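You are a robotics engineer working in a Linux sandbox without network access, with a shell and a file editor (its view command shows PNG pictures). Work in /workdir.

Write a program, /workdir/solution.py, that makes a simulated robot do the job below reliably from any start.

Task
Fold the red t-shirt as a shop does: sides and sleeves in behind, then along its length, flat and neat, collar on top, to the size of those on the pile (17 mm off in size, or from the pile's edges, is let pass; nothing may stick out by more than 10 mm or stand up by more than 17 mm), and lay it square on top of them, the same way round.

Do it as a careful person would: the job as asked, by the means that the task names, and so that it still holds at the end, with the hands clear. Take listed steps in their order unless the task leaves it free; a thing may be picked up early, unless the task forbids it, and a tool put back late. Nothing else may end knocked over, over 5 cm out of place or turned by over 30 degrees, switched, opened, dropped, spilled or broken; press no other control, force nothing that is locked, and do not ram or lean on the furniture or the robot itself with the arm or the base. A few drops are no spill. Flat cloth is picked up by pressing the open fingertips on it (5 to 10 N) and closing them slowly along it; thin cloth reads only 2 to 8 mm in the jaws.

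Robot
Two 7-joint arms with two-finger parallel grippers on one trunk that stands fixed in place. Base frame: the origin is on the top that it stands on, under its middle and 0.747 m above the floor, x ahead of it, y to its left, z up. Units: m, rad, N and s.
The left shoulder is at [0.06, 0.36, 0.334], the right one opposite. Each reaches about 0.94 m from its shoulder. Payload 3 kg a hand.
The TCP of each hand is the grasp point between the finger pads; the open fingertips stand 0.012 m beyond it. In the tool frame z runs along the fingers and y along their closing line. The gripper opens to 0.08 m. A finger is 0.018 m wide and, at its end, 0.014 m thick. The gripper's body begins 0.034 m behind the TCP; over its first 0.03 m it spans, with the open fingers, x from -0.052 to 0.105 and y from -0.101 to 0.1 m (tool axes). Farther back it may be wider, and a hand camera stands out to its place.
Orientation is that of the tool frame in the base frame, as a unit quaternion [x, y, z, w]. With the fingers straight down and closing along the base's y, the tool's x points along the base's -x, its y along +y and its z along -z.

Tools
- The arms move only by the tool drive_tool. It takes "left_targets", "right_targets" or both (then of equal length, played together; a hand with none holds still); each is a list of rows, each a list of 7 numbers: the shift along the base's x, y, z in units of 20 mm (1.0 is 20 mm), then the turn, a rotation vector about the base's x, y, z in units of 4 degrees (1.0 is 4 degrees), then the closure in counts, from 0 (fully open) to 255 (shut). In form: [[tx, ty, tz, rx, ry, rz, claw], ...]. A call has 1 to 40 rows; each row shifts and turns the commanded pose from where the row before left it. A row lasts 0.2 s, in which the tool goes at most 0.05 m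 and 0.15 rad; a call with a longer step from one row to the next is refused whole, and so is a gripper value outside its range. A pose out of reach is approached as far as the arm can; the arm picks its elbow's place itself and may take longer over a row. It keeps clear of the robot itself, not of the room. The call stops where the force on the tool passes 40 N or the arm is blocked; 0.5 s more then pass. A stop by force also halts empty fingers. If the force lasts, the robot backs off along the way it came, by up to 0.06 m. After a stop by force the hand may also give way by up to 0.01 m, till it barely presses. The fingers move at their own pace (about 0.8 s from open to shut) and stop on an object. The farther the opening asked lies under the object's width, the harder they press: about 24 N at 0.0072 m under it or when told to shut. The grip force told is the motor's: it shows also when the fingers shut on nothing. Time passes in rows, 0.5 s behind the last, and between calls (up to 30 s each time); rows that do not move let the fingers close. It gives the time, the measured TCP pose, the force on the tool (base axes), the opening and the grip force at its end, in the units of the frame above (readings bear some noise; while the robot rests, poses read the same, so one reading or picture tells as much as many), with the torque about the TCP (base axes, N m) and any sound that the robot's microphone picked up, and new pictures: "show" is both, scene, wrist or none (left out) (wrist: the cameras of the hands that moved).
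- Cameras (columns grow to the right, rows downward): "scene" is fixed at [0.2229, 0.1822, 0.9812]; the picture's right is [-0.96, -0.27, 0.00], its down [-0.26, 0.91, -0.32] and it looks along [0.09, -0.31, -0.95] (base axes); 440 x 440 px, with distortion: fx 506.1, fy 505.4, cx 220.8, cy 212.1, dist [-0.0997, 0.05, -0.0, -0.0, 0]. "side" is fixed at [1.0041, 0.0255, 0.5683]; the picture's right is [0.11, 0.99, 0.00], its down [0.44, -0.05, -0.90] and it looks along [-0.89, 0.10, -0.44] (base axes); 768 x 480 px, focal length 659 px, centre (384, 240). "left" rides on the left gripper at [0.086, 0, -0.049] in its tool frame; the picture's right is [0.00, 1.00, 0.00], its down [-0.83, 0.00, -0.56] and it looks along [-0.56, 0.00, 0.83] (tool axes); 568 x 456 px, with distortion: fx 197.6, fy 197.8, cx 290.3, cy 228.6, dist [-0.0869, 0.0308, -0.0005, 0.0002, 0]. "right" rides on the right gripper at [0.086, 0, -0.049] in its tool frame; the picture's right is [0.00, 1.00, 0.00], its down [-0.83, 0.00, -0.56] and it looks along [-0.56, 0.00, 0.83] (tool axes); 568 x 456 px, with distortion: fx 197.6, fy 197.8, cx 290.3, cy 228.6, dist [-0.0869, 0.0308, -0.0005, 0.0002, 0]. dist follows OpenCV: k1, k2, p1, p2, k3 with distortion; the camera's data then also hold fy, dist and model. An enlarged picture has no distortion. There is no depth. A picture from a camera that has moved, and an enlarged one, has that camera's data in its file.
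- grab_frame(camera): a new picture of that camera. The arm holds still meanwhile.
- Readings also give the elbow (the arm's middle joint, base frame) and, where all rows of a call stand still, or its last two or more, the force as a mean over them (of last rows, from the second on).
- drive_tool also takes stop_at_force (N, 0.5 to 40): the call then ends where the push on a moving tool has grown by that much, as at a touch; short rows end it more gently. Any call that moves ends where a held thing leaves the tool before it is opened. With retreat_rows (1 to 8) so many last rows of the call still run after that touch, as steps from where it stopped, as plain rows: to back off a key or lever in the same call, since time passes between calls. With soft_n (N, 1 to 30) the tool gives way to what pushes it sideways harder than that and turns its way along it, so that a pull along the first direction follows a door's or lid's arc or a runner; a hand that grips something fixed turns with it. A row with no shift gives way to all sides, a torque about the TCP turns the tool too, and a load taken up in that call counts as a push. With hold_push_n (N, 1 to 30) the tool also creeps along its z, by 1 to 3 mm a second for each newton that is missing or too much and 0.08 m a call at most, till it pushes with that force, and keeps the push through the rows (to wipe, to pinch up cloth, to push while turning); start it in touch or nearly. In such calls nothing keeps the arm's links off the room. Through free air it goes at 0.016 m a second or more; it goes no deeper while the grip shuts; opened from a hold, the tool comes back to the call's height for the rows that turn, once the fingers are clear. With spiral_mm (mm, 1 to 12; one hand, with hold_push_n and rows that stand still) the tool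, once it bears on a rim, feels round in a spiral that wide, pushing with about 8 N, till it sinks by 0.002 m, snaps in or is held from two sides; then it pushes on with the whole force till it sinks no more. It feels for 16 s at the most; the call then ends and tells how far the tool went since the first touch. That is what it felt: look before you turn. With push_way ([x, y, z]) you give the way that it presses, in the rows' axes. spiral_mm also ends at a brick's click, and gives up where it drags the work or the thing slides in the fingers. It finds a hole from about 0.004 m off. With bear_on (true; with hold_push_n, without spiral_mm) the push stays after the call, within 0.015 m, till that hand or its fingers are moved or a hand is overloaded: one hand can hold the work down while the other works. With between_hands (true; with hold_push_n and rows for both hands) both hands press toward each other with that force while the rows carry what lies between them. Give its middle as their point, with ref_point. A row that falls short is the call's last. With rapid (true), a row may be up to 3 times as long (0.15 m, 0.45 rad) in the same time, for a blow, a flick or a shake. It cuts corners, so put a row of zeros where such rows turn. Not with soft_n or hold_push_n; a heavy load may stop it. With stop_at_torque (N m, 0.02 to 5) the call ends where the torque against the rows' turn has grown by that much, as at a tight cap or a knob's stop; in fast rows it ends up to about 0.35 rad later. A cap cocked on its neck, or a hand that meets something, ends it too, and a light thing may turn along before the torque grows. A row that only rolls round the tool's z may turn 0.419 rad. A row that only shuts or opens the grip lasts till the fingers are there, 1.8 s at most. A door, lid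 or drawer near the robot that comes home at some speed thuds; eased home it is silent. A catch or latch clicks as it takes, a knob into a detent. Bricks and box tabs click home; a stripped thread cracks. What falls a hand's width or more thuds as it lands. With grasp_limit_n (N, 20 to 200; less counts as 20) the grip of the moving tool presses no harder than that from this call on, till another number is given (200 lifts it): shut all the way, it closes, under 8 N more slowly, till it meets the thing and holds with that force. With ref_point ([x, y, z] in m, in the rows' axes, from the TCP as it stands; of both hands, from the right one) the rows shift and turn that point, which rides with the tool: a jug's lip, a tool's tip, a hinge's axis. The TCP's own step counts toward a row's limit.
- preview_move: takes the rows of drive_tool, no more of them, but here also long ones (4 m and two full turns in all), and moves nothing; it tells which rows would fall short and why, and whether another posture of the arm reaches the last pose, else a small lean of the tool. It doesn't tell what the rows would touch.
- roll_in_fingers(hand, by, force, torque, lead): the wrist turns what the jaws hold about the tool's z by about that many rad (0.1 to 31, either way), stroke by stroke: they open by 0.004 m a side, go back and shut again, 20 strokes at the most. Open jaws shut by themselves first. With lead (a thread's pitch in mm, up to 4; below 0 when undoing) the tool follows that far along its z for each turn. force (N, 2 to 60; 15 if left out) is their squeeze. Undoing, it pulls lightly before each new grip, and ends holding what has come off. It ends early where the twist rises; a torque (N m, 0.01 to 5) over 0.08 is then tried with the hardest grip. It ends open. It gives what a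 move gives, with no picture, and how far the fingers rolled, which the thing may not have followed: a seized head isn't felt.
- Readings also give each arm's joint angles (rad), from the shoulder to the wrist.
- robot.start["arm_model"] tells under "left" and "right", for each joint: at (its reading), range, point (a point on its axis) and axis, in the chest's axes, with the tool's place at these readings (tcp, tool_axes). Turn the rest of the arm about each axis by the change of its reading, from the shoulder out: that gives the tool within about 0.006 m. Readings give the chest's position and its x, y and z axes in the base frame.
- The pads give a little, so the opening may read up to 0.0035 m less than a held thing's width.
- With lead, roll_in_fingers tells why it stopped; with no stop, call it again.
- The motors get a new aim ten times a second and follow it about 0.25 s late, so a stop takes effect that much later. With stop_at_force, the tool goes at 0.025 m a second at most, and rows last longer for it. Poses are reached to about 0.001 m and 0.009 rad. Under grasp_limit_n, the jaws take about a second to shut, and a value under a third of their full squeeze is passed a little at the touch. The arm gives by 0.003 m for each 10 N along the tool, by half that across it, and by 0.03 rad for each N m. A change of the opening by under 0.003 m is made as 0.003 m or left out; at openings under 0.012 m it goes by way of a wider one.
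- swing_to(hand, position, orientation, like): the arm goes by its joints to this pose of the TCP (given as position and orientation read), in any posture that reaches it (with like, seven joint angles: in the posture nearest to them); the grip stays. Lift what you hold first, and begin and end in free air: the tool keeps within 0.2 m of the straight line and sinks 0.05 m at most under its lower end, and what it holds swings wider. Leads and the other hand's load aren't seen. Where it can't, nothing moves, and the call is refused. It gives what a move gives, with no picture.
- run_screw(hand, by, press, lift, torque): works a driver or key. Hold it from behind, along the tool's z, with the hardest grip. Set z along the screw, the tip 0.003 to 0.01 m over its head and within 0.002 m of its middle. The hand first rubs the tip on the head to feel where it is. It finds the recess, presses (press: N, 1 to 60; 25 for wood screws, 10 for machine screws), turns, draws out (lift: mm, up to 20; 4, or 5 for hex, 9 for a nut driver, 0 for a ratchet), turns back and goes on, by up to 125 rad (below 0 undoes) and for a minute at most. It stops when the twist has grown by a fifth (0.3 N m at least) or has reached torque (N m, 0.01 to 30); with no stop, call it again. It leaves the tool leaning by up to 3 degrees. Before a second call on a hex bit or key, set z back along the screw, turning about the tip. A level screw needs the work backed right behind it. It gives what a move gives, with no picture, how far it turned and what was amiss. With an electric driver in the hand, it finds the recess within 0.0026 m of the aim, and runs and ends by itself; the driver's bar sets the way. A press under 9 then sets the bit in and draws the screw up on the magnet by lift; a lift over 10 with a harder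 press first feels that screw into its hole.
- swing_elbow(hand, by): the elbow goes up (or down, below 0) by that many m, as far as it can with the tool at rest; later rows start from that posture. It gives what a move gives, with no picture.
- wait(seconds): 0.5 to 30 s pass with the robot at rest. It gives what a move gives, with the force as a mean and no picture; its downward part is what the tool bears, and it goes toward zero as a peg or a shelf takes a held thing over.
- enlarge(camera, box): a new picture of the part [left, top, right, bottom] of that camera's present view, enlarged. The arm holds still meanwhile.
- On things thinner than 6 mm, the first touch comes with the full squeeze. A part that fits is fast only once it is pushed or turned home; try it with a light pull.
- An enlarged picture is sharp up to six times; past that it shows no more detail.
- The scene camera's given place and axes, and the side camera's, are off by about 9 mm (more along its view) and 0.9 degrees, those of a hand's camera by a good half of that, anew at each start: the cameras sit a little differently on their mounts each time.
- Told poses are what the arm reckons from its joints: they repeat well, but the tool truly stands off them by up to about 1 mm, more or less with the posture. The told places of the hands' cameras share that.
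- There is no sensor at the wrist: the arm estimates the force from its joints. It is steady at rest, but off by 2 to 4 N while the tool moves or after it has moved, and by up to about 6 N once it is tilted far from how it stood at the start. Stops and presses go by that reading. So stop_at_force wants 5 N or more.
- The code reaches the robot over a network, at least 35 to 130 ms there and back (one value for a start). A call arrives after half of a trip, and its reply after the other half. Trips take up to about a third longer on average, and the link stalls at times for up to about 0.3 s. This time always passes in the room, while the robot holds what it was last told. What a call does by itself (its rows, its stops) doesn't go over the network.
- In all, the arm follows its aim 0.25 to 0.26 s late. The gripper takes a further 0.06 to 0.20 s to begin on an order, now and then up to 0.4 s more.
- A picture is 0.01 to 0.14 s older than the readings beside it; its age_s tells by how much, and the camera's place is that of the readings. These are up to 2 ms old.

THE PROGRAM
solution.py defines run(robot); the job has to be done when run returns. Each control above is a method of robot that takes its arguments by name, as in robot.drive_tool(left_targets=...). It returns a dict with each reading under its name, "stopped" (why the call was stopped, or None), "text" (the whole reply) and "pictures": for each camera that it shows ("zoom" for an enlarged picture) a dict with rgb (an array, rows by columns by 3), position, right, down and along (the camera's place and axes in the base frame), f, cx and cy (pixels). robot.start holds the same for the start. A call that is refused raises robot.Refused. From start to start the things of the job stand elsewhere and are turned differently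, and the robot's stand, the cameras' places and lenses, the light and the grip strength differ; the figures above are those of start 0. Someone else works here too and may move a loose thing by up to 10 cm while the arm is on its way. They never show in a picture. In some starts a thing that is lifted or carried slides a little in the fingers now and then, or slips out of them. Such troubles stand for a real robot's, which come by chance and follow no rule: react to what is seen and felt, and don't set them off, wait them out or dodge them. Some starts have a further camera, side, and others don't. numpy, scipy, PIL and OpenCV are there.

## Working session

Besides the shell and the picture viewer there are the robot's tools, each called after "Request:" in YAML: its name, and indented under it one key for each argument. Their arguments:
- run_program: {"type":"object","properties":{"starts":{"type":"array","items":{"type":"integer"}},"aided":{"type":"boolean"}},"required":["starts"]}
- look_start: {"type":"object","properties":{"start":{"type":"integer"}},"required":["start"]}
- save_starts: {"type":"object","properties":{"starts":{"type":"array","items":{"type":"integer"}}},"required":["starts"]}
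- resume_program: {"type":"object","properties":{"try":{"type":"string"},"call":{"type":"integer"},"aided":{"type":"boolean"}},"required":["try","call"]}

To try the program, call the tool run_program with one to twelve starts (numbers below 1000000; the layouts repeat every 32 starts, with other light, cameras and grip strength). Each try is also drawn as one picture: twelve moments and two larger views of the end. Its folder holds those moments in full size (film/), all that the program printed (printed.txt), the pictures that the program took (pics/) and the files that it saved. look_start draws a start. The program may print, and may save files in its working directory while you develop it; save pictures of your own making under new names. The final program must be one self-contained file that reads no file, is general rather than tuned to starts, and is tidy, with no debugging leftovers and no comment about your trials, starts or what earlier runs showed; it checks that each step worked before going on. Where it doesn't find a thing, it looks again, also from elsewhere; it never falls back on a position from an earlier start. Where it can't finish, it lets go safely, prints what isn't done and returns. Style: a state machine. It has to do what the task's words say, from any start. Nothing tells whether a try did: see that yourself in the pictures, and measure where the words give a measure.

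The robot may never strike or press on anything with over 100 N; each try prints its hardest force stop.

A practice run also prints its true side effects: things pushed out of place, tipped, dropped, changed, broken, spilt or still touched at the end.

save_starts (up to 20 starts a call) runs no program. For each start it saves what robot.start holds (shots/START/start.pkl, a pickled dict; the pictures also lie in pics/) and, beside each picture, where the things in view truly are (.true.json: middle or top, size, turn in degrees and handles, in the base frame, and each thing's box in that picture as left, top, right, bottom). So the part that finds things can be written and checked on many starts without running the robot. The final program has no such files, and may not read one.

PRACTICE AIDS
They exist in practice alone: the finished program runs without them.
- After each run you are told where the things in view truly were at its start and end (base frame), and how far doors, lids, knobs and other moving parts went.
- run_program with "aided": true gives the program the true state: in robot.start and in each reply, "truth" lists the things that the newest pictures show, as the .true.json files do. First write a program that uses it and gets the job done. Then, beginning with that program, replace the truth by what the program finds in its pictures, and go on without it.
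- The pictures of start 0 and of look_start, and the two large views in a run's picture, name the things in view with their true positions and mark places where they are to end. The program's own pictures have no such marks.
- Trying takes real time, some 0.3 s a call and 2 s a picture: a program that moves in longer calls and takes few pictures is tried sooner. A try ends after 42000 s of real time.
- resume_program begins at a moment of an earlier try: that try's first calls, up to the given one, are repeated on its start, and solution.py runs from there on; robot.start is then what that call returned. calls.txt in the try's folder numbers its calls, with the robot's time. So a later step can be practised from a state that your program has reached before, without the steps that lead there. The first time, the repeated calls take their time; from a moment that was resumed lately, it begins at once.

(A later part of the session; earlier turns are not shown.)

```bash
cd /workdir/dev; cat m10_motion.py
```

```text
# ----------------------------------------------------------------------------------------------
# Arms: kinematics, clearance and motion
#
# A pose is six numbers: the place of the fingertips, then yaw, pitch and roll in degrees. With all
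# angles zero the fingers point down and close along y, and the camera is on the side of the robot.
# Pitch tips the wrist away from the camera, roll tips it along the closing line.
# ----------------------------------------------------------------------------------------------

FINGER_END = 0.012
FINGERS_DOWN = np.diag([-1.0, 1.0, -1.0])
# Balls round the wrist, gripper, camera and fingers, in the tool frame: x, y, z, radius.
HAND_BALLS = np.array([
    [0, 0, -0.235, 0.055], [0, 0, -0.185, 0.055], [0, 0, -0.13, 0.062],
    [0, 0.07, -0.068, 0.038], [0, -0.07, -0.068, 0.038], [0, 0.025, -0.068, 0.038],
    [0, -0.025, -0.068, 0.038], [-0.032, 0, -0.066, 0.026], [0.05, 0, -0.08, 0.025],
    [0.086, 0, -0.058, 0.025], [0, 0.03, -0.015, 0.024], [0, -0.03, -0.015, 0.024]])
# The lowest corners of the gripper's body and camera, in the tool frame.
HAND_CORNERS = np.array([[x, side * y, -0.034] for side in (1, -1)
                         for x, y in ((-0.052, 0.02), (-0.025, 0.1), (0.025, 0.1), (0.105, 0.025))])
LINK_RADII = np.array([0.085, 0.075, 0.07, 0.07, 0.07, 0.068, 0.068, 0.068, 0.065] + [0.052] * 6)
BALL_RADII = np.concatenate([LINK_RADII, HAND_BALLS[:, 3]])
BALL_LINKS = [0, 0, 0, 0, 1, 1, 2, 2, 3] + [4] * 6 + [6] * len(HAND_BALLS)
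COLUMN, MOVING, HAND = slice(0, 4), slice(4, None), slice(len(LINK_RADII), None)
# The camera mast on the robot's stand, as balls: x, y, z, radius.
MAST_BALLS = np.array([[0, 0, 0.03, 0.06], [0.03, 0, 0.09, 0.04]]
                      + [[-0.02 - 0.1 * z, 0, z, 0.04] for z in np.arange(0.12, 0.95, 0.07)])


def rotation(poses):
    """Orientation matrices of poses."""
    angles = np.asarray(poses)[..., 3:] * [1, 1, -1]
    matrices = Rotation.from_euler("ZYX", angles.reshape(-1, 3), degrees=True).as_matrix() @ FINGERS_DOWN
    return matrices.reshape(angles.shape[:-1] + (3, 3))


def ball_gap(a, radii_a, b, radii_b):
    """Least gap between two sets of balls; leading axes are kept."""
    square = (a * a).sum(-1)[..., :, None] + (b * b).sum(-1)[..., None, :] - 2 * a @ np.swapaxes(b, -1, -2)
    return (np.sqrt(np.maximum(square, 0)) - radii_a[:, None] - radii_b).min(axis=(-1, -2))


class Arm:
    """Kinematics of one arm, from the model that the robot tells. Works on many postures at once."""

    def __init__(self, model, chest):
        self.zero = np.array(model["at"])
        self.limits = np.array(model["range"])
        self.limits[3, 0] = 0.75  # a stretched elbow counts as the joint's end
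        points, axes = np.array(model["point"]) + chest, np.array([unit(a) for a in model["axis"]])
        self.foot, self.sense = points[0, :2], np.sign(axes[0, 2])
        self.joints = np.stack([np.c_[points, np.ones(7)], np.c_[axes, np.zeros(7)]], -1)
        self.twists = np.zeros((7, 4, 4))
        self.twists[:, :3, :3] = np.cross(np.eye(3), axes[:, None])
        self.twists[:, :3, 3] = np.cross(points, axes)
        self.squares = self.twists @ self.twists
        self.tool = np.eye(4)
        self.tool[:3, :3] = Rotation.from_matrix(np.array(model["tool_axes"]).T).as_matrix()
        self.tool[:3, 3] = np.array(model["tcp"]) + chest
        shoulder, elbow, wrist = points[1], points[3], points[4]
        fore = axes[4] * np.sign(axes[4] @ (wrist - elbow))
        balls = [at(shoulder, 0.08), at(shoulder, 0.2), shoulder + 0.055 * axes[1], shoulder - 0.055 * axes[1],
                 (shoulder + points[2]) / 2, 0.8 * points[2] + 0.2 * shoulder,
                 elbow + 0.045 * axes[3], elbow - 0.045 * axes[3], wrist - 0.27 * fore]
        balls += [wrist - back * fore + side * wide * axes[5]
                  for back, wide in ((0.17, 0.05), (0.085, 0.065), (0.0, 0.065)) for side in (1, -1)]
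        balls += list(self.tool[:3, 3] + HAND_BALLS[:, :3] @ self.tool[:3, :3].T)
        self.ball_points = np.c_[balls, np.ones(len(balls))][..., None]

    def frames(self, q):
        turned = (q - self.zero)[..., None, None]
        frames = np.eye(4) + np.sin(turned) * self.twists + (1 - np.cos(turned)) * self.squares
        for i in range(1, 7):
            frames[..., i, :, :] = frames[..., i - 1, :, :] @ frames[..., i, :, :]
        return frames

    def balls(self, q):
        return (self.frames(q)[..., BALL_LINKS, :3, :] @ self.ball_points)[..., 0]

    def slack(self, q):
        """How far each joint is from its nearer end, and the arm from having shoulder and wrist straight at once."""
        bent = np.hypot(q[..., 1:2], q[..., 5:6]) + 0.05
        return np.concatenate([np.minimum(q - self.limits[:, 0], self.limits[:, 1] - q), bent], -1)

    def follow(self, q, paths, rounds):
        """Joint angles along paths of poses, reached by the least joint motion as the robot does it."""
        rots = rotation(paths)
        places = paths[..., :3] - FINGER_END * rots[..., 2]
        q = np.tile(q, (len(paths), 1))
        joints, misses = np.empty(paths.shape[:2] + (7,)), np.empty(paths.shape[:2])
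        for step in range(paths.shape[1]):
            for _ in range(rounds):
                frames = self.frames(q)
                tool = frames[:, 6] @ self.tool
                spin = rots[:, step] @ np.swapaxes(tool[:, :3, :3], 1, 2)
                error = np.concatenate([places[:, step] - tool[:, :3, 3],
                                        (spin[:, [2, 0, 1], [1, 2, 0]] - spin[:, [1, 2, 0], [2, 0, 1]]) / 2], 1)
                lines = frames[:, :, :3] @ self.joints
                lever, axes = tool[:, None, :3, 3] - lines[..., 0], lines[..., 1]
                jacobian = np.concatenate([axes[..., [1, 2, 0]] * lever[..., [2, 0, 1]]
                                           - axes[..., [2, 0, 1]] * lever[..., [1, 2, 0]], axes], 2)
                pull = np.linalg.solve(np.swapaxes(jacobian, 1, 2) @ jacobian + 1e-4 * np.eye(6), error[..., None])
                q = q + np.clip((jacobian @ pull)[..., 0], -0.6, 0.6)
            joints[:, step], misses[:, step] = q, np.linalg.norm(error, axis=1)
        return joints, misses

    def posture(self, pose, swivel=0.0):
        """Easy joint angles for a pose, with the elbow swung aside by about so many rad."""
        bearing = heading(pose[:2] - self.foot)
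        roll = self.limits[6].mean() + math.radians(
            wrap(self.sense * (bearing - pose[3]) - math.degrees(self.limits[6].mean())))
        seed = np.array([self.sense * math.radians(bearing) - 0.9 * swivel, 0.3, swivel, 2.2, 0.0, 1.0, roll])
        return self.follow(seed, pose[None, None], 12)[0][0, 0]


class Way:
    """A waypoint of one hand.

    Without a place the hand stays where it is. Without a yaw it keeps the one it has, plus spin.
    give tells by how many degrees yaw, pitch and roll may depart from these wishes at little cost;
    with give=None the whole orientation stays as it was, but for spin. lean tips the wrist along
    the base's x and y by so many degrees, whatever the yaw.
    """

    def __init__(self, tip=None, yaw=None, pitch=0.0, roll=0.0, give=None, spin=0.0, lean=(0.0, 0.0),
                 claw=None, rows=1, speed=0.24):
        self.tip, self.yaw, self.pitch, self.roll, self.give = tip, yaw, pitch, roll, give
        self.spin, self.lean, self.claw, self.rows, self.speed = spin, lean, claw, rows, speed


EXACT, FREE, LEVEL = (0, 0, 0), (60, 40, 30), (25, 30, 0)
# First guesses of the search for orientations: shares of the give in yaw, pitch and roll of both hands.
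SCATTER = np.random.default_rng(0).normal(0.0, 0.5, (48, 6))


def rest_place(hand):
    return np.array([0.42, 0.2 * SIDE[hand], 0.36])


class Stance:
    """What a hand is told, and the joint angles that go with it."""

    def __init__(self, pose, claw, q):
        self.pose, self.claw, self.q = pose, claw, q


class Plan:
    """The chosen one of several moves: its number, cost and waypoints, and the stances at the first of them."""

    def __init__(self, index, cost, ways, first):
        self.index, self.cost, self.ways, self.first = index, cost, ways, first


class Body:
    """Moves the hands along waypoints, choosing their orientations so that the arms reach and keep clear."""

    def __init__(self, robot):
        self.robot = robot
        chest = np.array(robot.start["chest position"])
        self.arms = {h: Arm(robot.start["arm_model"][h], chest) for h in HANDS}
        self.walls = [(np.array([-1.0, 0.0]), 0.2)]
        self.table = 0.0
        self.pile = None
        self.last = robot.start
        self.now = {h: Stance(np.zeros(6), 0 if self.opening(h) > 0.02 else SHUT, None) for h in HANDS}
        self.take_reading(robot.start, HANDS)

    def opening(self, hand):
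        return self.last[hand + "_opening"]

    def tip(self, hand):
        """The measured place of the fingertips."""
        along = Rotation.from_quat(self.last[hand + "_orientation"]).apply(UP)
        return np.array(self.last[hand + "_position"]) + FINGER_END * along

    def take_reading(self, reply, reset=()):
        self.last = reply
        for hand, old in self.now.items():
            pose = old.pose
            if hand in reset:
                matrix = Rotation.from_quat(reply[hand + "_orientation"]).as_matrix() @ FINGERS_DOWN
                yaw, pitch, roll = Rotation.from_matrix(matrix).as_euler("ZYX", degrees=True)
                pose = np.r_[self.tip(hand), pose[3] + wrap(yaw - pose[3]), pitch, -roll]
            self.now[hand] = Stance(pose, old.claw, np.array(reply[hand + "_joint angles"]))

    def room(self, balls):
        """The gaps from an arm's balls to the walls, to the mast and from its hand to its own column."""
        moving, radii = balls[..., MOVING, :], BALL_RADII[MOVING]
        gaps = [(far - moving[..., :2] @ normal - radii).min(-1) for normal, far in self.walls]
        gaps.append(ball_gap(moving, radii, MAST_BALLS[:, :3], MAST_BALLS[:, 3]))
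        gaps.append(ball_gap(balls[..., HAND, :], BALL_RADII[HAND], balls[..., COLUMN, :], BALL_RADII[COLUMN]))
        return np.stack(gaps, -1)

    def margins(self, paths, start, rounds):
        """Follows paths on the model. Gives the joint angles and, for each step, what is left to each limit."""
        joints, balls, left = {}, {}, {}
        for hand, arm in self.arms.items():
            if hand not in paths:
                balls[hand] = arm.balls(start[hand].q)
                continue
            q, misses = arm.follow(start[hand].q, paths[hand], rounds)
            joints[hand], balls[hand] = q, arm.balls(q)
            corners = paths[hand][..., None, :3] + (HAND_CORNERS - FINGER_END * UP) @ np.swapaxes(
                rotation(paths[hand]), -1, -2)
            floor = corners[..., 2] - np.minimum(self.table, paths[hand][..., 2:3])
            if self.pile is not None:
                floor = np.minimum(floor, self.pile.distance(corners))
            left.update({(hand, "reach"): arm.slack(q), (hand, "aim"): -misses[..., None],
                         (hand, "room"): self.room(balls[hand]), (hand, "floor"): floor})
        left["other", "room"] = ball_gap(balls["left"], BALL_RADII, balls["right"], BALL_RADII)[..., None]
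        return joints, left

    def keys(self, hand, pose, ways):
        """The wished poses from this one on, and for each open choice how it changes them."""
        poses, choices = [pose], []
        for i, way in enumerate(ways, 1):
            pose = pose.copy()
            pose[:3] = pose[:3] if way.tip is None else way.tip
            pose[3] = (pose[3] if way.yaw is None else way.yaw) + way.spin
            if way.give is not None:
                outward = pose[:2] - self.arms[hand].foot
                lean = np.interp(norm(outward), [0.15, 0.22, 0.32, 0.45, 0.7, 0.8, 0.9], [40, 28, 14, 0, 0, -15, -45])
                easy = lean * direction(heading(outward) - pose[3]) * (np.array(way.give[1:]) >= 20)
                pose[4:] = easy + [way.pitch, way.roll] + norm(way.lean) * direction(heading(way.lean) - pose[3])
                for column, give in enumerate(way.give, 3):
                    if give:
                        effect = np.zeros((len(ways) + 1, 6))
                        for j in range(i, len(ways) + 1):
                            later = ways[j - 1]
                            if j > i and (later.yaw is not None if column == 3 else later.give is not None):
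                                break
                            effect[j, column] = give
                        choices.append((column - 3, effect))
            poses.append(pose)
        return np.array(poses), choices

    @staticmethod
    def blend(counts):
        """The matrix that spreads key poses evenly over so many steps each."""
        marks = np.concatenate([i + np.arange(1, n + 1) / n for i, n in enumerate(counts)])
        return np.maximum(0, 1 - np.abs(marks[:, None] - np.arange(len(counts) + 1)))

    @staticmethod
    def evened(ways):
        length = max(len(w) for w in ways.values())
        return {h: list(w) + [Way()] * (length - len(w)) for h, w in ways.items()}

    def arrange(self, ways, start=None, rounds=7):
        """Settles the open orientations. Gives the cost and waypoints with nothing left open."""
        start, ways = start or self.now, self.evened(ways)
        keys, effects = {}, []
        for hand in ways:
            keys[hand], choices = self.keys(hand, start[hand].pose, ways[hand])
            effects += [(hand, *choice) for choice in choices]
        count = len(effects)
        basis = {h: np.array([e * (owner == h) for owner, _, e in effects]).reshape(count, *keys[h].shape) for h in ways}
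        steps = np.max([np.maximum(np.linalg.norm(np.diff(k[:, :3], axis=0), axis=1) / 0.07,
                                   np.abs(np.diff(k[:, 3:], axis=0)).max(axis=1) / 25) for k in keys.values()], axis=0)
        opened = np.any([[bool(w.give and any(w.give)) for w in ways[h]] for h in ways], axis=0)
        blend = self.blend(np.maximum(np.ceil(steps), 1 + opened).astype(int))
        wanted = {"reach": (0.18, 0.06), "aim": (-0.02, 0.01), "room": (0.035, 0.012), "floor": (0.014, 0.005)}

        def strains(x):
            paths = {h: blend @ (keys[h] + np.tensordot(x, basis[h], 1)) for h in ways}
            joints, left = self.margins(paths, start, 2)
            parts = [np.maximum(0, wanted[kind][0] - value) / wanted[kind][1] for (_, kind), value in left.items()]
            for hand, q in joints.items():
                parts += [np.diff(q, axis=1) / 1.2, q[:, -1:, 2] / 1.5]
            return np.concatenate([x] + [p.reshape(len(x), -1) for p in parts], axis=1)

        x = np.zeros(count)
        cost = float((strains(x[None]) ** 2).sum())
        if cost > 12 and count:
            groups = [3 * HANDS.index(hand) + column for hand, column, _ in effects]
            trials = np.vstack([x, SCATTER[:, groups]])
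            costs = (strains(trials) ** 2).sum(axis=1)
            x, cost = trials[costs.argmin()], float(costs.min())
        for _ in range(rounds if count and cost > 1 else 0):
            probe = strains(x + np.vstack([np.zeros(count), 0.02 * np.eye(count)]))
            slope = (probe[1:] - probe[0]) / 0.02
            trials = np.array([x - np.linalg.solve(slope @ slope.T + damping * np.eye(count), slope @ probe[0])
                               for damping in (0.0, 1.0, 4.0, 16.0, 64.0, 256.0, 2000.0, 20000.0)])
            costs = (strains(trials) ** 2).sum(axis=1)
            gain = cost - costs.min()
            if gain > 0:
                x, cost = trials[costs.argmin()], float(costs.min())
            if gain < 0.05 + 0.01 * cost:
                break
        settled = {}
        for hand in ways:
            poses = (keys[hand] + np.tensordot(x, basis[hand], 1))[1:]
            settled[hand] = [Way(p[:3], *p[3:], EXACT, claw=w.claw, rows=w.rows, speed=w.speed)
                             for p, w in zip(poses, ways[hand])]
        return cost, settled

    def rows(self, ways, start=None, strict=False):
        """One stance for each row of the move, checked on the model. Raises NoWay.

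        Unless strict, a limit that is passed already at the start may stay so.
        """
        start, ways = start or self.now, self.evened(ways)
        keys = {h: self.keys(h, start[h].pose, w)[0] for h, w in ways.items()}
        counts = np.max([[max(way.rows, norm(step[:3]) / (0.2 * way.speed), norm(step[3:]) / 8.0) - 1e-6
                          for way, step in zip(ways[h], np.diff(keys[h], axis=0))] for h in ways], axis=0)
        counts = np.ceil(counts).astype(int)
        paths = {h: np.vstack([k[:1], self.blend(counts) @ k])[None] for h, k in keys.items()}
        joints, left = self.margins(paths, start, 3)
        least = {"reach": (0.03, 0.01), "aim": (-0.006, 0.0), "room": (0.008, 0.002), "floor": (0.002, 0.002)}
        for (hand, kind), value in left.items():
            bound, play = least[kind]
            short = (value[0] < (bound if strict else np.minimum(bound, value[0, 0] - play))).any(axis=1)
            if short.any():
                place = paths.get(hand, next(iter(paths.values())))[0, short.argmax(), :3]
                raise NoWay(f"not enough {kind} for the {hand} arm near {np.round(place, 2)}")
        stances = {}
        for hand in ways:
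            claw, claws = start[hand].claw, []
            for way, n in zip(ways[hand], counts):
                claw = claw if way.claw is None else way.claw
                claws += [claw] * n
            stances[hand] = [Stance(*s) for s in zip(paths[hand][0, 1:], claws, joints[hand][0, 1:])]
        return stances

    def foresee(self, ways, start=None):
        """The stances of both hands after these waypoints. Raises NoWay."""
        start = start or self.now
        stances = self.rows(ways, start)
        return {h: stances[h][-1] if h in stances else start[h] for h in HANDS}

    def plan(self, options, enough=14.0):
        """The easiest of several moves that begin with the hands empty, from any posture. Raises NoWay."""
        best, why = None, NoWay("there is no move to choose from")
        for swivel in (0.0, 0.5, -0.5):
            for index, ways in enumerate(options):
                start = dict(self.now)
                for hand, (first, *_) in ways.items():
                    pose = self.keys(hand, start[hand].pose, [first])[0][1]
                    start[hand] = Stance(pose, start[hand].claw, self.arms[hand].posture(pose, swivel))
                cost, settled = self.arrange(ways, start)
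                if best is None or cost < best.cost:
                    try:
                        start = self.foresee({h: w[:1] for h, w in settled.items()}, start)
                        self.rows(settled, start, strict=True)
                    except NoWay as refusal:
                        why = refusal
                        continue
                    best = Plan(index, cost, settled, {h: start[h] for h in ways})
                    if cost < enough:
                        return best
            if best is not None and best.cost < 4 * enough:
                break
        if best is None:
            raise why
        return best

    def swing_room(self, stances, order):
        """The least clearance while the arms swing by their joints to these stances, one after the other."""
        now, gaps = dict(self.now), []
        for hand in order:
            balls = self.arms[hand].balls(np.linspace(now[hand].q, stances[hand].q, 14)[1:])
            others = self.arms[OTHER[hand]].balls(now[OTHER[hand]].q)
            gaps += [self.room(balls).min(), ball_gap(balls, BALL_RADII, others, BALL_RADII).min(),
                     (balls[:, HAND, 2] - BALL_RADII[HAND]).min() - self.table - 0.05]
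            if self.pile is not None:
                gaps.append((self.pile.distance(balls[:, HAND]) - BALL_RADII[HAND]).min())
            now[hand] = stances[hand]
        return min(gaps)

    def swing_route(self, first):
        """Stances from which the hands can go straight to these, and the order to swing there in; None if there are none."""
        middle = np.mean([stance.pose[:3] for stance in first.values()], axis=0)
        for apart, back, up in ((0, 0, 0), (0.05, 0, 0.12), (0.12, 0, 0.2), (0.1, 0.5, 0.1), (0, 1, 0), (0.1, 1, 0.1)):
            ways = {h: [Way((1 - back) * s.pose[:3] + back * rest_place(h) + apart * unit(s.pose[:3] - middle) + up * UP)]
                    for h, s in first.items()}
            try:
                stances = self.foresee(ways, {**self.now, **first})
            except NoWay:
                continue
            order = max(itertools.permutations(first), key=lambda hands: self.swing_room(stances, hands))
            if self.swing_room(stances, order) > 0.003:
                return stances, order
        return None

    def begin(self, plan):
        """Takes the hands to a plan's first waypoints: straight where that leaves the arms at ease, else by swings."""
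        for hand, stance in plan.first.items():
            self.now[hand].pose[3] += 360 * round((stance.pose[3] - self.now[hand].pose[3]) / 360)
        route, first = self.swing_route(plan.first), {h: w[:1] for h, w in plan.ways.items()}
        try:
            self.rows(plan.ways)
            if route is None or self.arrange(plan.ways)[0] < 1.3 * plan.cost + 8:
                return self.move(first)
        except NoWay:
            if route is None:
                raise
        stopped = self.swing(*route)
        arrived = all(norm(self.now[h].pose[:3] - w[0].tip) < 0.005 for h, w in first.items())
        return stopped if stopped or arrived else self.move(first)

    def swing(self, stances, order):
        for hand in order:
            pose, matrix = stances[hand].pose, rotation(stances[hand].pose)
            try:
                reply = self.robot.swing_to(hand=hand, position=(pose[:3] - FINGER_END * matrix[:, 2]).tolist(),
                                            orientation=Rotation.from_matrix(matrix).as_quat().tolist(),
                                            like=stances[hand].q.tolist())
            except self.robot.Refused as refusal:
                raise NoWay(f"the {hand} arm can't swing there") from refusal
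            self.now[hand].pose = pose.copy()
            self.take_reading(reply, (hand,))
            if reply["stopped"]:
                return reply["stopped"]
        return None

    def move(self, ways, **options):
        """Drives the hands along the waypoints. Gives the reason where the move was stopped, else None."""
        if any(w.give and any(w.give) for hand in ways for w in ways[hand]):
            ways = self.arrange(ways)[1]
        stances = self.rows(ways)
        length = len(next(iter(stances.values())))
        for first in range(0, length, 40):
            call = {k: v for k, v in options.items() if k != "show" or first + 40 >= length}
            for hand in ways:
                part = [self.now[hand]] + stances[hand][first:first + 40]
                poses = np.array([s.pose for s in part])
                rots = rotation(poses)
                shifts = np.diff(poses[:, :3] - FINGER_END * rots[..., 2], axis=0)
                spins = Rotation.from_matrix(rots[1:] @ np.swapaxes(rots[:-1], 1, 2)).as_rotvec()
                if np.linalg.norm(shifts, axis=1).max() > 0.0499 or np.linalg.norm(spins, axis=1).max() > 0.149:
                    call["rapid"] = True
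                call[hand + "_targets"] = [[*map(float, shift / 0.02), *map(float, np.degrees(spin) / 4), int(s.claw)]
                                           for shift, spin, s in zip(shifts, spins, part[1:])]
                self.now[hand] = part[-1]
            reply = self.robot.drive_tool(**call)
            unsure = reply["stopped"] or "hold_push_n" in options or "out of reach" in reply["text"]
            self.take_reading(reply, tuple(ways) if unsure else ())
            if reply["stopped"]:
                return reply["stopped"]
        return None

    def wait(self, seconds):
        self.take_reading(self.robot.wait(seconds=seconds))
```

```bash
cd /workdir/dev; cat m20_camera.py m30_sight.py
```

```text
# ----------------------------------------------------------------------------------------------
# Pictures
# ----------------------------------------------------------------------------------------------

class Picture:
    """A picture with the data of its camera."""

    def __init__(self, data):
        self.rgb = np.ascontiguousarray(data["rgb"], np.uint8)
        self.position = np.array(data["position"], float)
        self.axes = np.array([data["right"], data["down"], data["along"]], float)
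        self.focal = np.array([data["f"], data.get("fy", data["f"])], float)
        self.centre = np.array([data["cx"], data["cy"]], float)
        self.dist = np.array(data.get("dist", np.zeros(5)), float)
        self.size = np.array(self.rgb.shape[1::-1])

    def project(self, points):
        local = (np.asarray(points, float) - self.position) @ self.axes.T
        depth = np.maximum(local[..., 2], 1e-3)
        x, y = local[..., 0] / depth, local[..., 1] / depth
        k1, k2, p1, p2, k3 = self.dist
        r2 = x * x + y * y
        gain = 1 + r2 * (k1 + r2 * (k2 + r2 * k3))
        bent = np.stack([x * gain + 2 * p1 * x * y + p2 * (r2 + 2 * x * x),
                         y * gain + p1 * (r2 + 2 * y * y) + 2 * p2 * x * y], -1)
        return np.where(((local[..., 2] > 0.01) & (r2 < 6))[..., None], bent * self.focal + self.centre, -1e4)

    def unhidden(self, points):
        """Which of these points a hand's camera sees clear of its own fingers."""
        local = (points - self.position) @ self.axes.T
        return local[..., 1] < 0.26 * local[..., 2]

    def on_plane(self, points, height):
        """Where the lines of sight through these points meet the level plane at that height."""
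        rays = np.asarray(points, float) - self.position
        return self.position[:2] + rays[..., :2] * ((height - self.position[2]) / rays[..., 2:3])


class Grid:
    """Square cells on a level plane; rows run along the base's x and columns along its y."""

    def __init__(self, low, high, cell):
        self.low, self.cell = np.array(low, float), cell
        self.shape = tuple(int(round(n)) for n in (np.array(high) - self.low) / cell)
        self.xy = self.low + np.moveaxis(np.indices(self.shape), 0, -1) * cell

    def index(self, xy):
        return (np.asarray(xy, float) - self.low) / self.cell

    def sample(self, layer, xy, outside=0.0):
        where = self.index(xy)
        return ndimage.map_coordinates(layer, [where[..., 0], where[..., 1]], order=1, cval=outside)

    def disc(self, radius):
        n = 2 * max(1, int(round(radius / self.cell))) + 1
        return cv2.getStructuringElement(cv2.MORPH_ELLIPSE, (n, n))

    def flatten(self, picture, height):
        """The picture as it lies on the plane, and which cells it covers."""
        pixels = picture.project(np.dstack([self.xy, np.full(self.shape, height)])).astype(np.float32)
        seen = ((pixels >= 1) & (pixels < picture.size - 2)).all(axis=2)
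        return cv2.remap(picture.rgb, pixels[..., 0], pixels[..., 1], cv2.INTER_LINEAR), seen

def camera_shift(picture, pose):
    """How far a hand's camera sits off its told place, in tool axes, going by the ends of the dark open fingers."""
    rim = [[[0.008, side * y, -0.0025], [0.001, 0, 0.001]] for side in (1, -1) for y in np.linspace(0.043, 0.051, 5)]
    rim += [[[x, side * 0.04, -0.0025], [0, -side * 0.0014, 0]] for side in (1, -1) for x in np.linspace(-0.007, 0, 5)]
    rim, outward = np.moveaxis(rim, 1, 0)
    shade = cv2.GaussianBlur(np.log(picture.rgb.mean(axis=2) + 10), (0, 0), 0.006 * picture.focal[0])

    def shades(points):
        pixels = picture.project(pose[:3] + points @ rotation(pose).T)
        return ndimage.map_coordinates(shade, [pixels[..., 1], pixels[..., 0]], order=1, mode="nearest")

    shift = np.zeros(3)
    for reach, count in ((0.015, 21), (0.002, 15)):
        shifts = shift + np.array(list(itertools.product(np.linspace(-reach, reach, count), repeat=3)))[:, None]
        contrasts = np.minimum(shades(rim + outward - shifts) - shades(rim - outward - shifts), 1.2).mean(axis=1)
        shift = shifts[contrasts.argmax(), 0]
    return shift if contrasts.max() > 0.3 else np.zeros(3)




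def tones(rgb, ground):
    """The colours in units of the table top's, which is the bright part of the given cells."""
    values = rgb[ground].astype(np.float32)
    white = np.median(values[values[:, 1] >= np.percentile(values[:, 1], 80)], axis=0)
    return np.moveaxis((cv2.GaussianBlur(rgb.astype(np.float32), (0, 0), 0.7) + 3) / (white + 3), 2, 0)


def is_red(red, green, blue):
    return (red > 1.32 * green) & (red > 1.28 * blue) & (green < 1.9 * blue)


def is_blue(red, green, blue):
    return (blue > 1.35 * red) & (blue > 1.16 * green)


def largest_patch(mask):
    """The largest connected part of a mask, with its holes filled."""
    mask = cv2.morphologyEx(mask.astype(np.uint8), cv2.MORPH_OPEN, np.ones((3, 3), np.uint8))
    contours = cv2.findContours(mask, cv2.RETR_EXTERNAL, cv2.CHAIN_APPROX_SIMPLE)[0]
    patch = np.zeros_like(mask)
    if contours:
        cv2.drawContours(patch, [max(contours, key=cv2.contourArea)], 0, 1, -1)
    return patch > 0


# ----------------------------------------------------------------------------------------------
# Shapes
#
# A place on a shirt is two numbers: how far up from the hem, and how far to the left of the middle.
# ----------------------------------------------------------------------------------------------

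BODY, SHOULDER, LENGTH = 0.156, 0.419, 0.436
SLEEVE_TIP = np.array([0.33, 0.248])
HALF_SHIRT = np.array([[0, BODY], [0.253, BODY], [0.25, 0.199], SLEEVE_TIP, [0.384, 0.16], [0.421, 0.07],
                       [LENGTH, 0.054], [0.425, 0.03]])
PACKET = np.array([0.22, 0.18])


def pattern(right=-1.0, left=1.0, bottom=0.0):
    """Points evenly spread round a t-shirt that is cut off at these lines."""
    corners = np.vstack([HALF_SHIRT, HALF_SHIRT[::-1] * [1, -1]])
    for column, bound, sign in ((1, right, 1), (1, left, -1), (0, bottom, 1)):
        kept = []
        for a, b in zip(corners, np.roll(corners, -1, axis=0)):
            in_a, in_b = sign * (a[column] - bound), sign * (b[column] - bound)
            kept += [a] if in_a >= 0 else []
            kept += [a + (b - a) * in_a / (in_a - in_b)] if in_a * in_b < 0 else []
        corners = np.array(kept)
    corners = np.vstack([corners, corners[:1]])
    run = np.r_[0, np.cumsum(np.linalg.norm(np.diff(corners, axis=0), axis=1))]
    marks = np.arange(0, run[-1], 0.006)
    return np.c_[np.interp(marks, run, corners[:, 0]), np.interp(marks, run, corners[:, 1])]


def packet_pattern(size=PACKET):
    """Points round a folded t-shirt, counted from the middle of its fold."""
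    return pattern(-size[1] / 2, size[1] / 2, LENGTH - size[0]) - [LENGTH - size[0], 0]


class Frame:
    """A shirt's own axes on the table: the origin, the heading from hem to collar, and the scales."""

    def __init__(self, origin, angle, scale=(1.0, 1.0)):
        self.origin, self.angle, self.scale = np.array(origin, float), float(angle), np.array(scale, float)
        self.axes = np.array([direction(angle), direction(angle + 90)])

    def place(self, own):
        return self.origin + (np.asarray(own, float) * self.scale) @ self.axes

    def own(self, xy):
        return (np.asarray(xy, float)[..., :2] - self.origin) @ self.axes.T / self.scale

    def toward(self, goal, share, pivot):
        """The frame so far on the way to another, with this place of its own going straight."""
        turned = Frame((1 - share) * self.place(pivot) + share * goal.place(pivot),
                       self.angle + share * wrap(goal.angle - self.angle))
        return Frame(turned.place(-pivot), turned.angle)


class Outline:
    """A patch of one colour on a level plane, as far as all the pictures agree on it."""

    def __init__(self, pictures, colour, height, table, grid):
        self.grid, self.height = grid, height
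        on_table = table.inset(grid.xy) > 0.002
        self.seen, coloured, ruled_out = np.zeros((3, *grid.shape), bool)
        for picture in pictures:
            rgb, seen = grid.flatten(picture, height)
            seen &= on_table & picture.unhidden(np.dstack([grid.xy, np.full(grid.shape, height)]))
            if seen.any():
                mask = seen & colour(*tones(rgb, seen))
                coloured |= mask
                ruled_out |= seen & ~ndimage.binary_fill_holes(mask)
                self.seen |= seen
        self.mask = largest_patch(self.seen & ~ruled_out)
        self.area = self.mask.sum() * grid.cell ** 2
        self.printed = (self.mask & ~coloured).sum() * grid.cell ** 2
        self.points = grid.xy[self.mask]
        self.middle = self.points.mean(axis=0) if self.area else None
        inside, outside, self.in_view, self.plain = (
            grid.cell * (cv2.distanceTransform(m.astype(np.uint8), cv2.DIST_L2, 5) - 0.5)
            for m in (self.mask | ~self.seen, ~self.mask, self.seen, self.mask & coloured))
        self.depths = np.where(self.mask, inside, -outside)

    def depth(self, xy):
        """How far inside the patch these places are."""
        return self.grid.sample(self.depths, xy, -0.1)

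    def shows(self, xy):
        return self.grid.sample(self.in_view, xy) > 0.006

    def agreement(self, xy, within=0.007):
        """For each of these places, how well it lies on the outline, from 0 to 1; unseen ones count a half."""
        return np.where(self.shows(xy), np.exp(-(self.depth(xy) / within) ** 2), 0.5)

    def refine(self, frame, points):
        """The frame near this one in which the points lie best on the outline."""
        middle = points.mean(axis=0)

        def framed(x):
            trial = Frame((0, 0), frame.angle + 300 * x[2], frame.scale * (1 + 5 * x[3:]))
            return Frame(frame.place(middle) + x[:2] - trial.place(middle), trial.angle, trial.scale)

        def gaps(x):
            trial = framed(x)
            xy = trial.place(points)
            return np.r_[self.depth(xy) * self.shows(xy), np.repeat(0.015 * (trial.scale - 1), 8)]

        x = np.zeros(5)
        for softness in (0.01, 0.003):
            x = optimize.least_squares(gaps, x, loss="cauchy", f_scale=softness, x_scale=0.01, max_nfev=15).x
        return framed(x)

    def fit(self, points, angles=range(0, 360, 4)):
        """The frame in which a pattern lies best on the outline, going by its lower edge."""
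        angles, cells, bottom = np.array(angles, float), self.points[::5], points[:, 0].min()
        low = points[points[:, 0] < bottom + 0.1, 1]
        frames = []
        for angle in angles:
            own = Frame((0, 0), angle).own(cells)
            edge = np.percentile(own[:, 0], 2) - 0.006
            across = np.percentile(own[own[:, 0] < edge + 0.1, 1], [2, 98]).mean()
            frames.append(Frame(Frame((0, 0), angle).place([edge - bottom, across - (low.min() + low.max()) / 2]), angle))
        scores = np.array([self.agreement(f.place(points), 0.014).mean() for f in frames])
        best = []
        while len(best) < 4 and scores.max() > 0:
            best.append(self.refine(frames[scores.argmax()], points))
            scores[np.abs(wrap(angles - angles[scores.argmax()])) < 25] = 0
        return max(best, key=lambda f: self.agreement(f.place(points), 0.005).mean() - np.abs(f.scale - 1).sum())

    def tip(self, place, inset):
        """A place to pinch the corner near this place, and the heading in which that corner points."""
        near = self.points[np.linalg.norm(self.points - place, axis=1) < 0.04]
        outward = unit(place - near.mean(axis=0))
        return place - inset * outward, heading(outward)

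    def edge(self, frame, axis, side, first, last):
        """The frame's own places on the edge that faces along one of its axes, from first to last on the other."""
        own = frame.own(self.points)
        slices = [own[np.abs(own[:, 1 - axis] - mark) < 0.003] for mark in np.arange(first, last, 0.006)]
        places = np.reshape([cells[np.argmax(side * cells[:, axis])] for cells in slices if len(cells)], (-1, 2))
        return places[self.shows(frame.place(places))]

    def farthest(self, place):
        return self.points[np.linalg.norm(self.points - place, axis=1).argmax()]


# ----------------------------------------------------------------------------------------------
# The table and the pile
# ----------------------------------------------------------------------------------------------

# The plates under the arms: the middle of the left one, and half their size.
PLATE, PLATE_HALF = np.array([0.03, 0.36]), np.array([0.13, 0.10])
# How far under its top a folded shirt is widest.
ROUNDING = 0.009


def box_distance(offsets, half):
    beyond = np.abs(offsets) - half
    return np.linalg.norm(np.maximum(beyond, 0), axis=-1) + np.minimum(beyond.max(axis=-1), 0)


def beside_plates(xy):
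    return box_distance(np.stack([xy[..., 0], np.abs(xy[..., 1])], -1) - PLATE, PLATE_HALF)


class Table:
    """The top that the robot stands on: its height, its front edge and its sides."""

    def __init__(self, pictures):
        self.height = -0.005
        grid, slopes = Grid((-0.1, -0.9), (0.9, 0.9), 0.004), []
        for picture in pictures:
            rgb, seen = grid.flatten(picture, self.height)
            tone = cv2.GaussianBlur(np.log(rgb.astype(np.float32) + 12), (0, 0), 1.0)
            slopes.append((*np.gradient(tone, axis=(0, 1)), cv2.erode(seen.astype(np.uint8), grid.disc(0.012))))

        def nearest_edge(angles, fars, along):
            """Heading and distance of the nearest long straight edge, and how clear it is."""
            score = np.zeros((len(angles), len(fars)))
            for row, normal in zip(score, map(direction, angles)):
                cells = np.round(grid.index(fars[:, None, None] * normal + along[:, None] * perp(normal))).astype(int)
                cells = tuple(np.moveaxis(np.clip(cells, 0, np.array(grid.shape) - 1), 2, 0))
                edges = [(np.linalg.norm(dx[cells] * normal[0] + dy[cells] * normal[1], axis=-1)
                          - 2 * np.linalg.norm(dy[cells] * normal[0] - dx[cells] * normal[1], axis=-1)) * seen[cells]
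                         for dx, dy, seen in slopes]
                row += np.clip(np.max(edges, axis=0) / 0.06, 0, 1).mean(axis=1)
            profile = score.max(axis=0)
            first = int(np.argmax(profile > 0.7 * profile.max()))
            peak = first + int(np.argmax(profile[first:first + 8]))
            return angles[np.argmax(score[:, peak])], fars[peak], profile[peak]

        angle, self.far, _ = nearest_edge(np.arange(-45, 45.1), np.arange(0.24, 0.86, 0.004), np.arange(-0.42, 0.421, 0.012))
        self.normal, self.sides = direction(angle), []
        for side in (1, -1):
            outward = side * perp(self.normal)
            least = PLATE * [1, side] @ outward + 0.08
            _, far, clear = nearest_edge([heading(outward)], np.arange(least + 0.03, 0.82, 0.004),
                                         -side * (self.far - np.arange(0.02, 0.3, 0.008)))
            self.sides.append((outward, far if clear > 0.6 else least))

    def inset(self, xy):
        return self.far - np.asarray(xy)[..., :2] @ self.normal


class Pile:
    """The folded shirts: the height of their top, and its frame with the origin in the middle of the fold."""

    def __init__(self, pictures, table):
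        wide = Grid((-0.1, -0.85), (0.8, 0.85), 0.005)
        found = max((Outline([p], is_blue, table.height + 0.05, table, wide) for p in pictures), key=lambda o: o.area)
        if found.area < 0.02:
            raise Trouble("the pile is not in sight")
        self.middle, self.top = found.middle, table.height + 0.06
        self.measure(pictures, table)

    def outline(self, pictures, table):
        return Outline(pictures, is_blue, self.top - ROUNDING, table, Grid(self.middle - 0.25, self.middle + 0.25, 0.0015))

    def measure(self, pictures, table):
        outline, points = self.outline(pictures, table), packet_pattern()
        if outline.area < 0.02:
            raise Trouble("the pile is not in sight")
        frame = outline.fit(points)
        self.frame, self.size = Frame(frame.origin, frame.angle), PACKET * frame.scale
        self.middle = self.frame.place([self.size[0] / 2, 0])

    def measure_height(self, first, second, table):
        """Sets the height at which two pictures from places side by side agree."""
        middles = [self.outline([p], table).middle for p in (first, second)]
        if any(middle is None for middle in middles):
            raise Trouble("the pile is not in sight")
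        base = (second.position - first.position)[:2]
        parallax = (middles[0] - middles[1]) @ base / (base @ base)
        self.top += (first.position[2] - self.top + ROUNDING) * parallax / (1 + parallax)

    def moved(self, shift):
        """The pile as it would stand after this shift."""
        pile = copy.copy(self)
        pile.frame, pile.middle = Frame(self.frame.origin + shift, self.frame.angle), self.middle + shift
        return pile

    def beside(self, xy):
        return box_distance(self.frame.own(xy) - [self.size[0] / 2, 0], self.size / 2 + 0.008)

    def distance(self, points):
        return np.maximum(self.beside(points), points[..., 2] - self.top)
```

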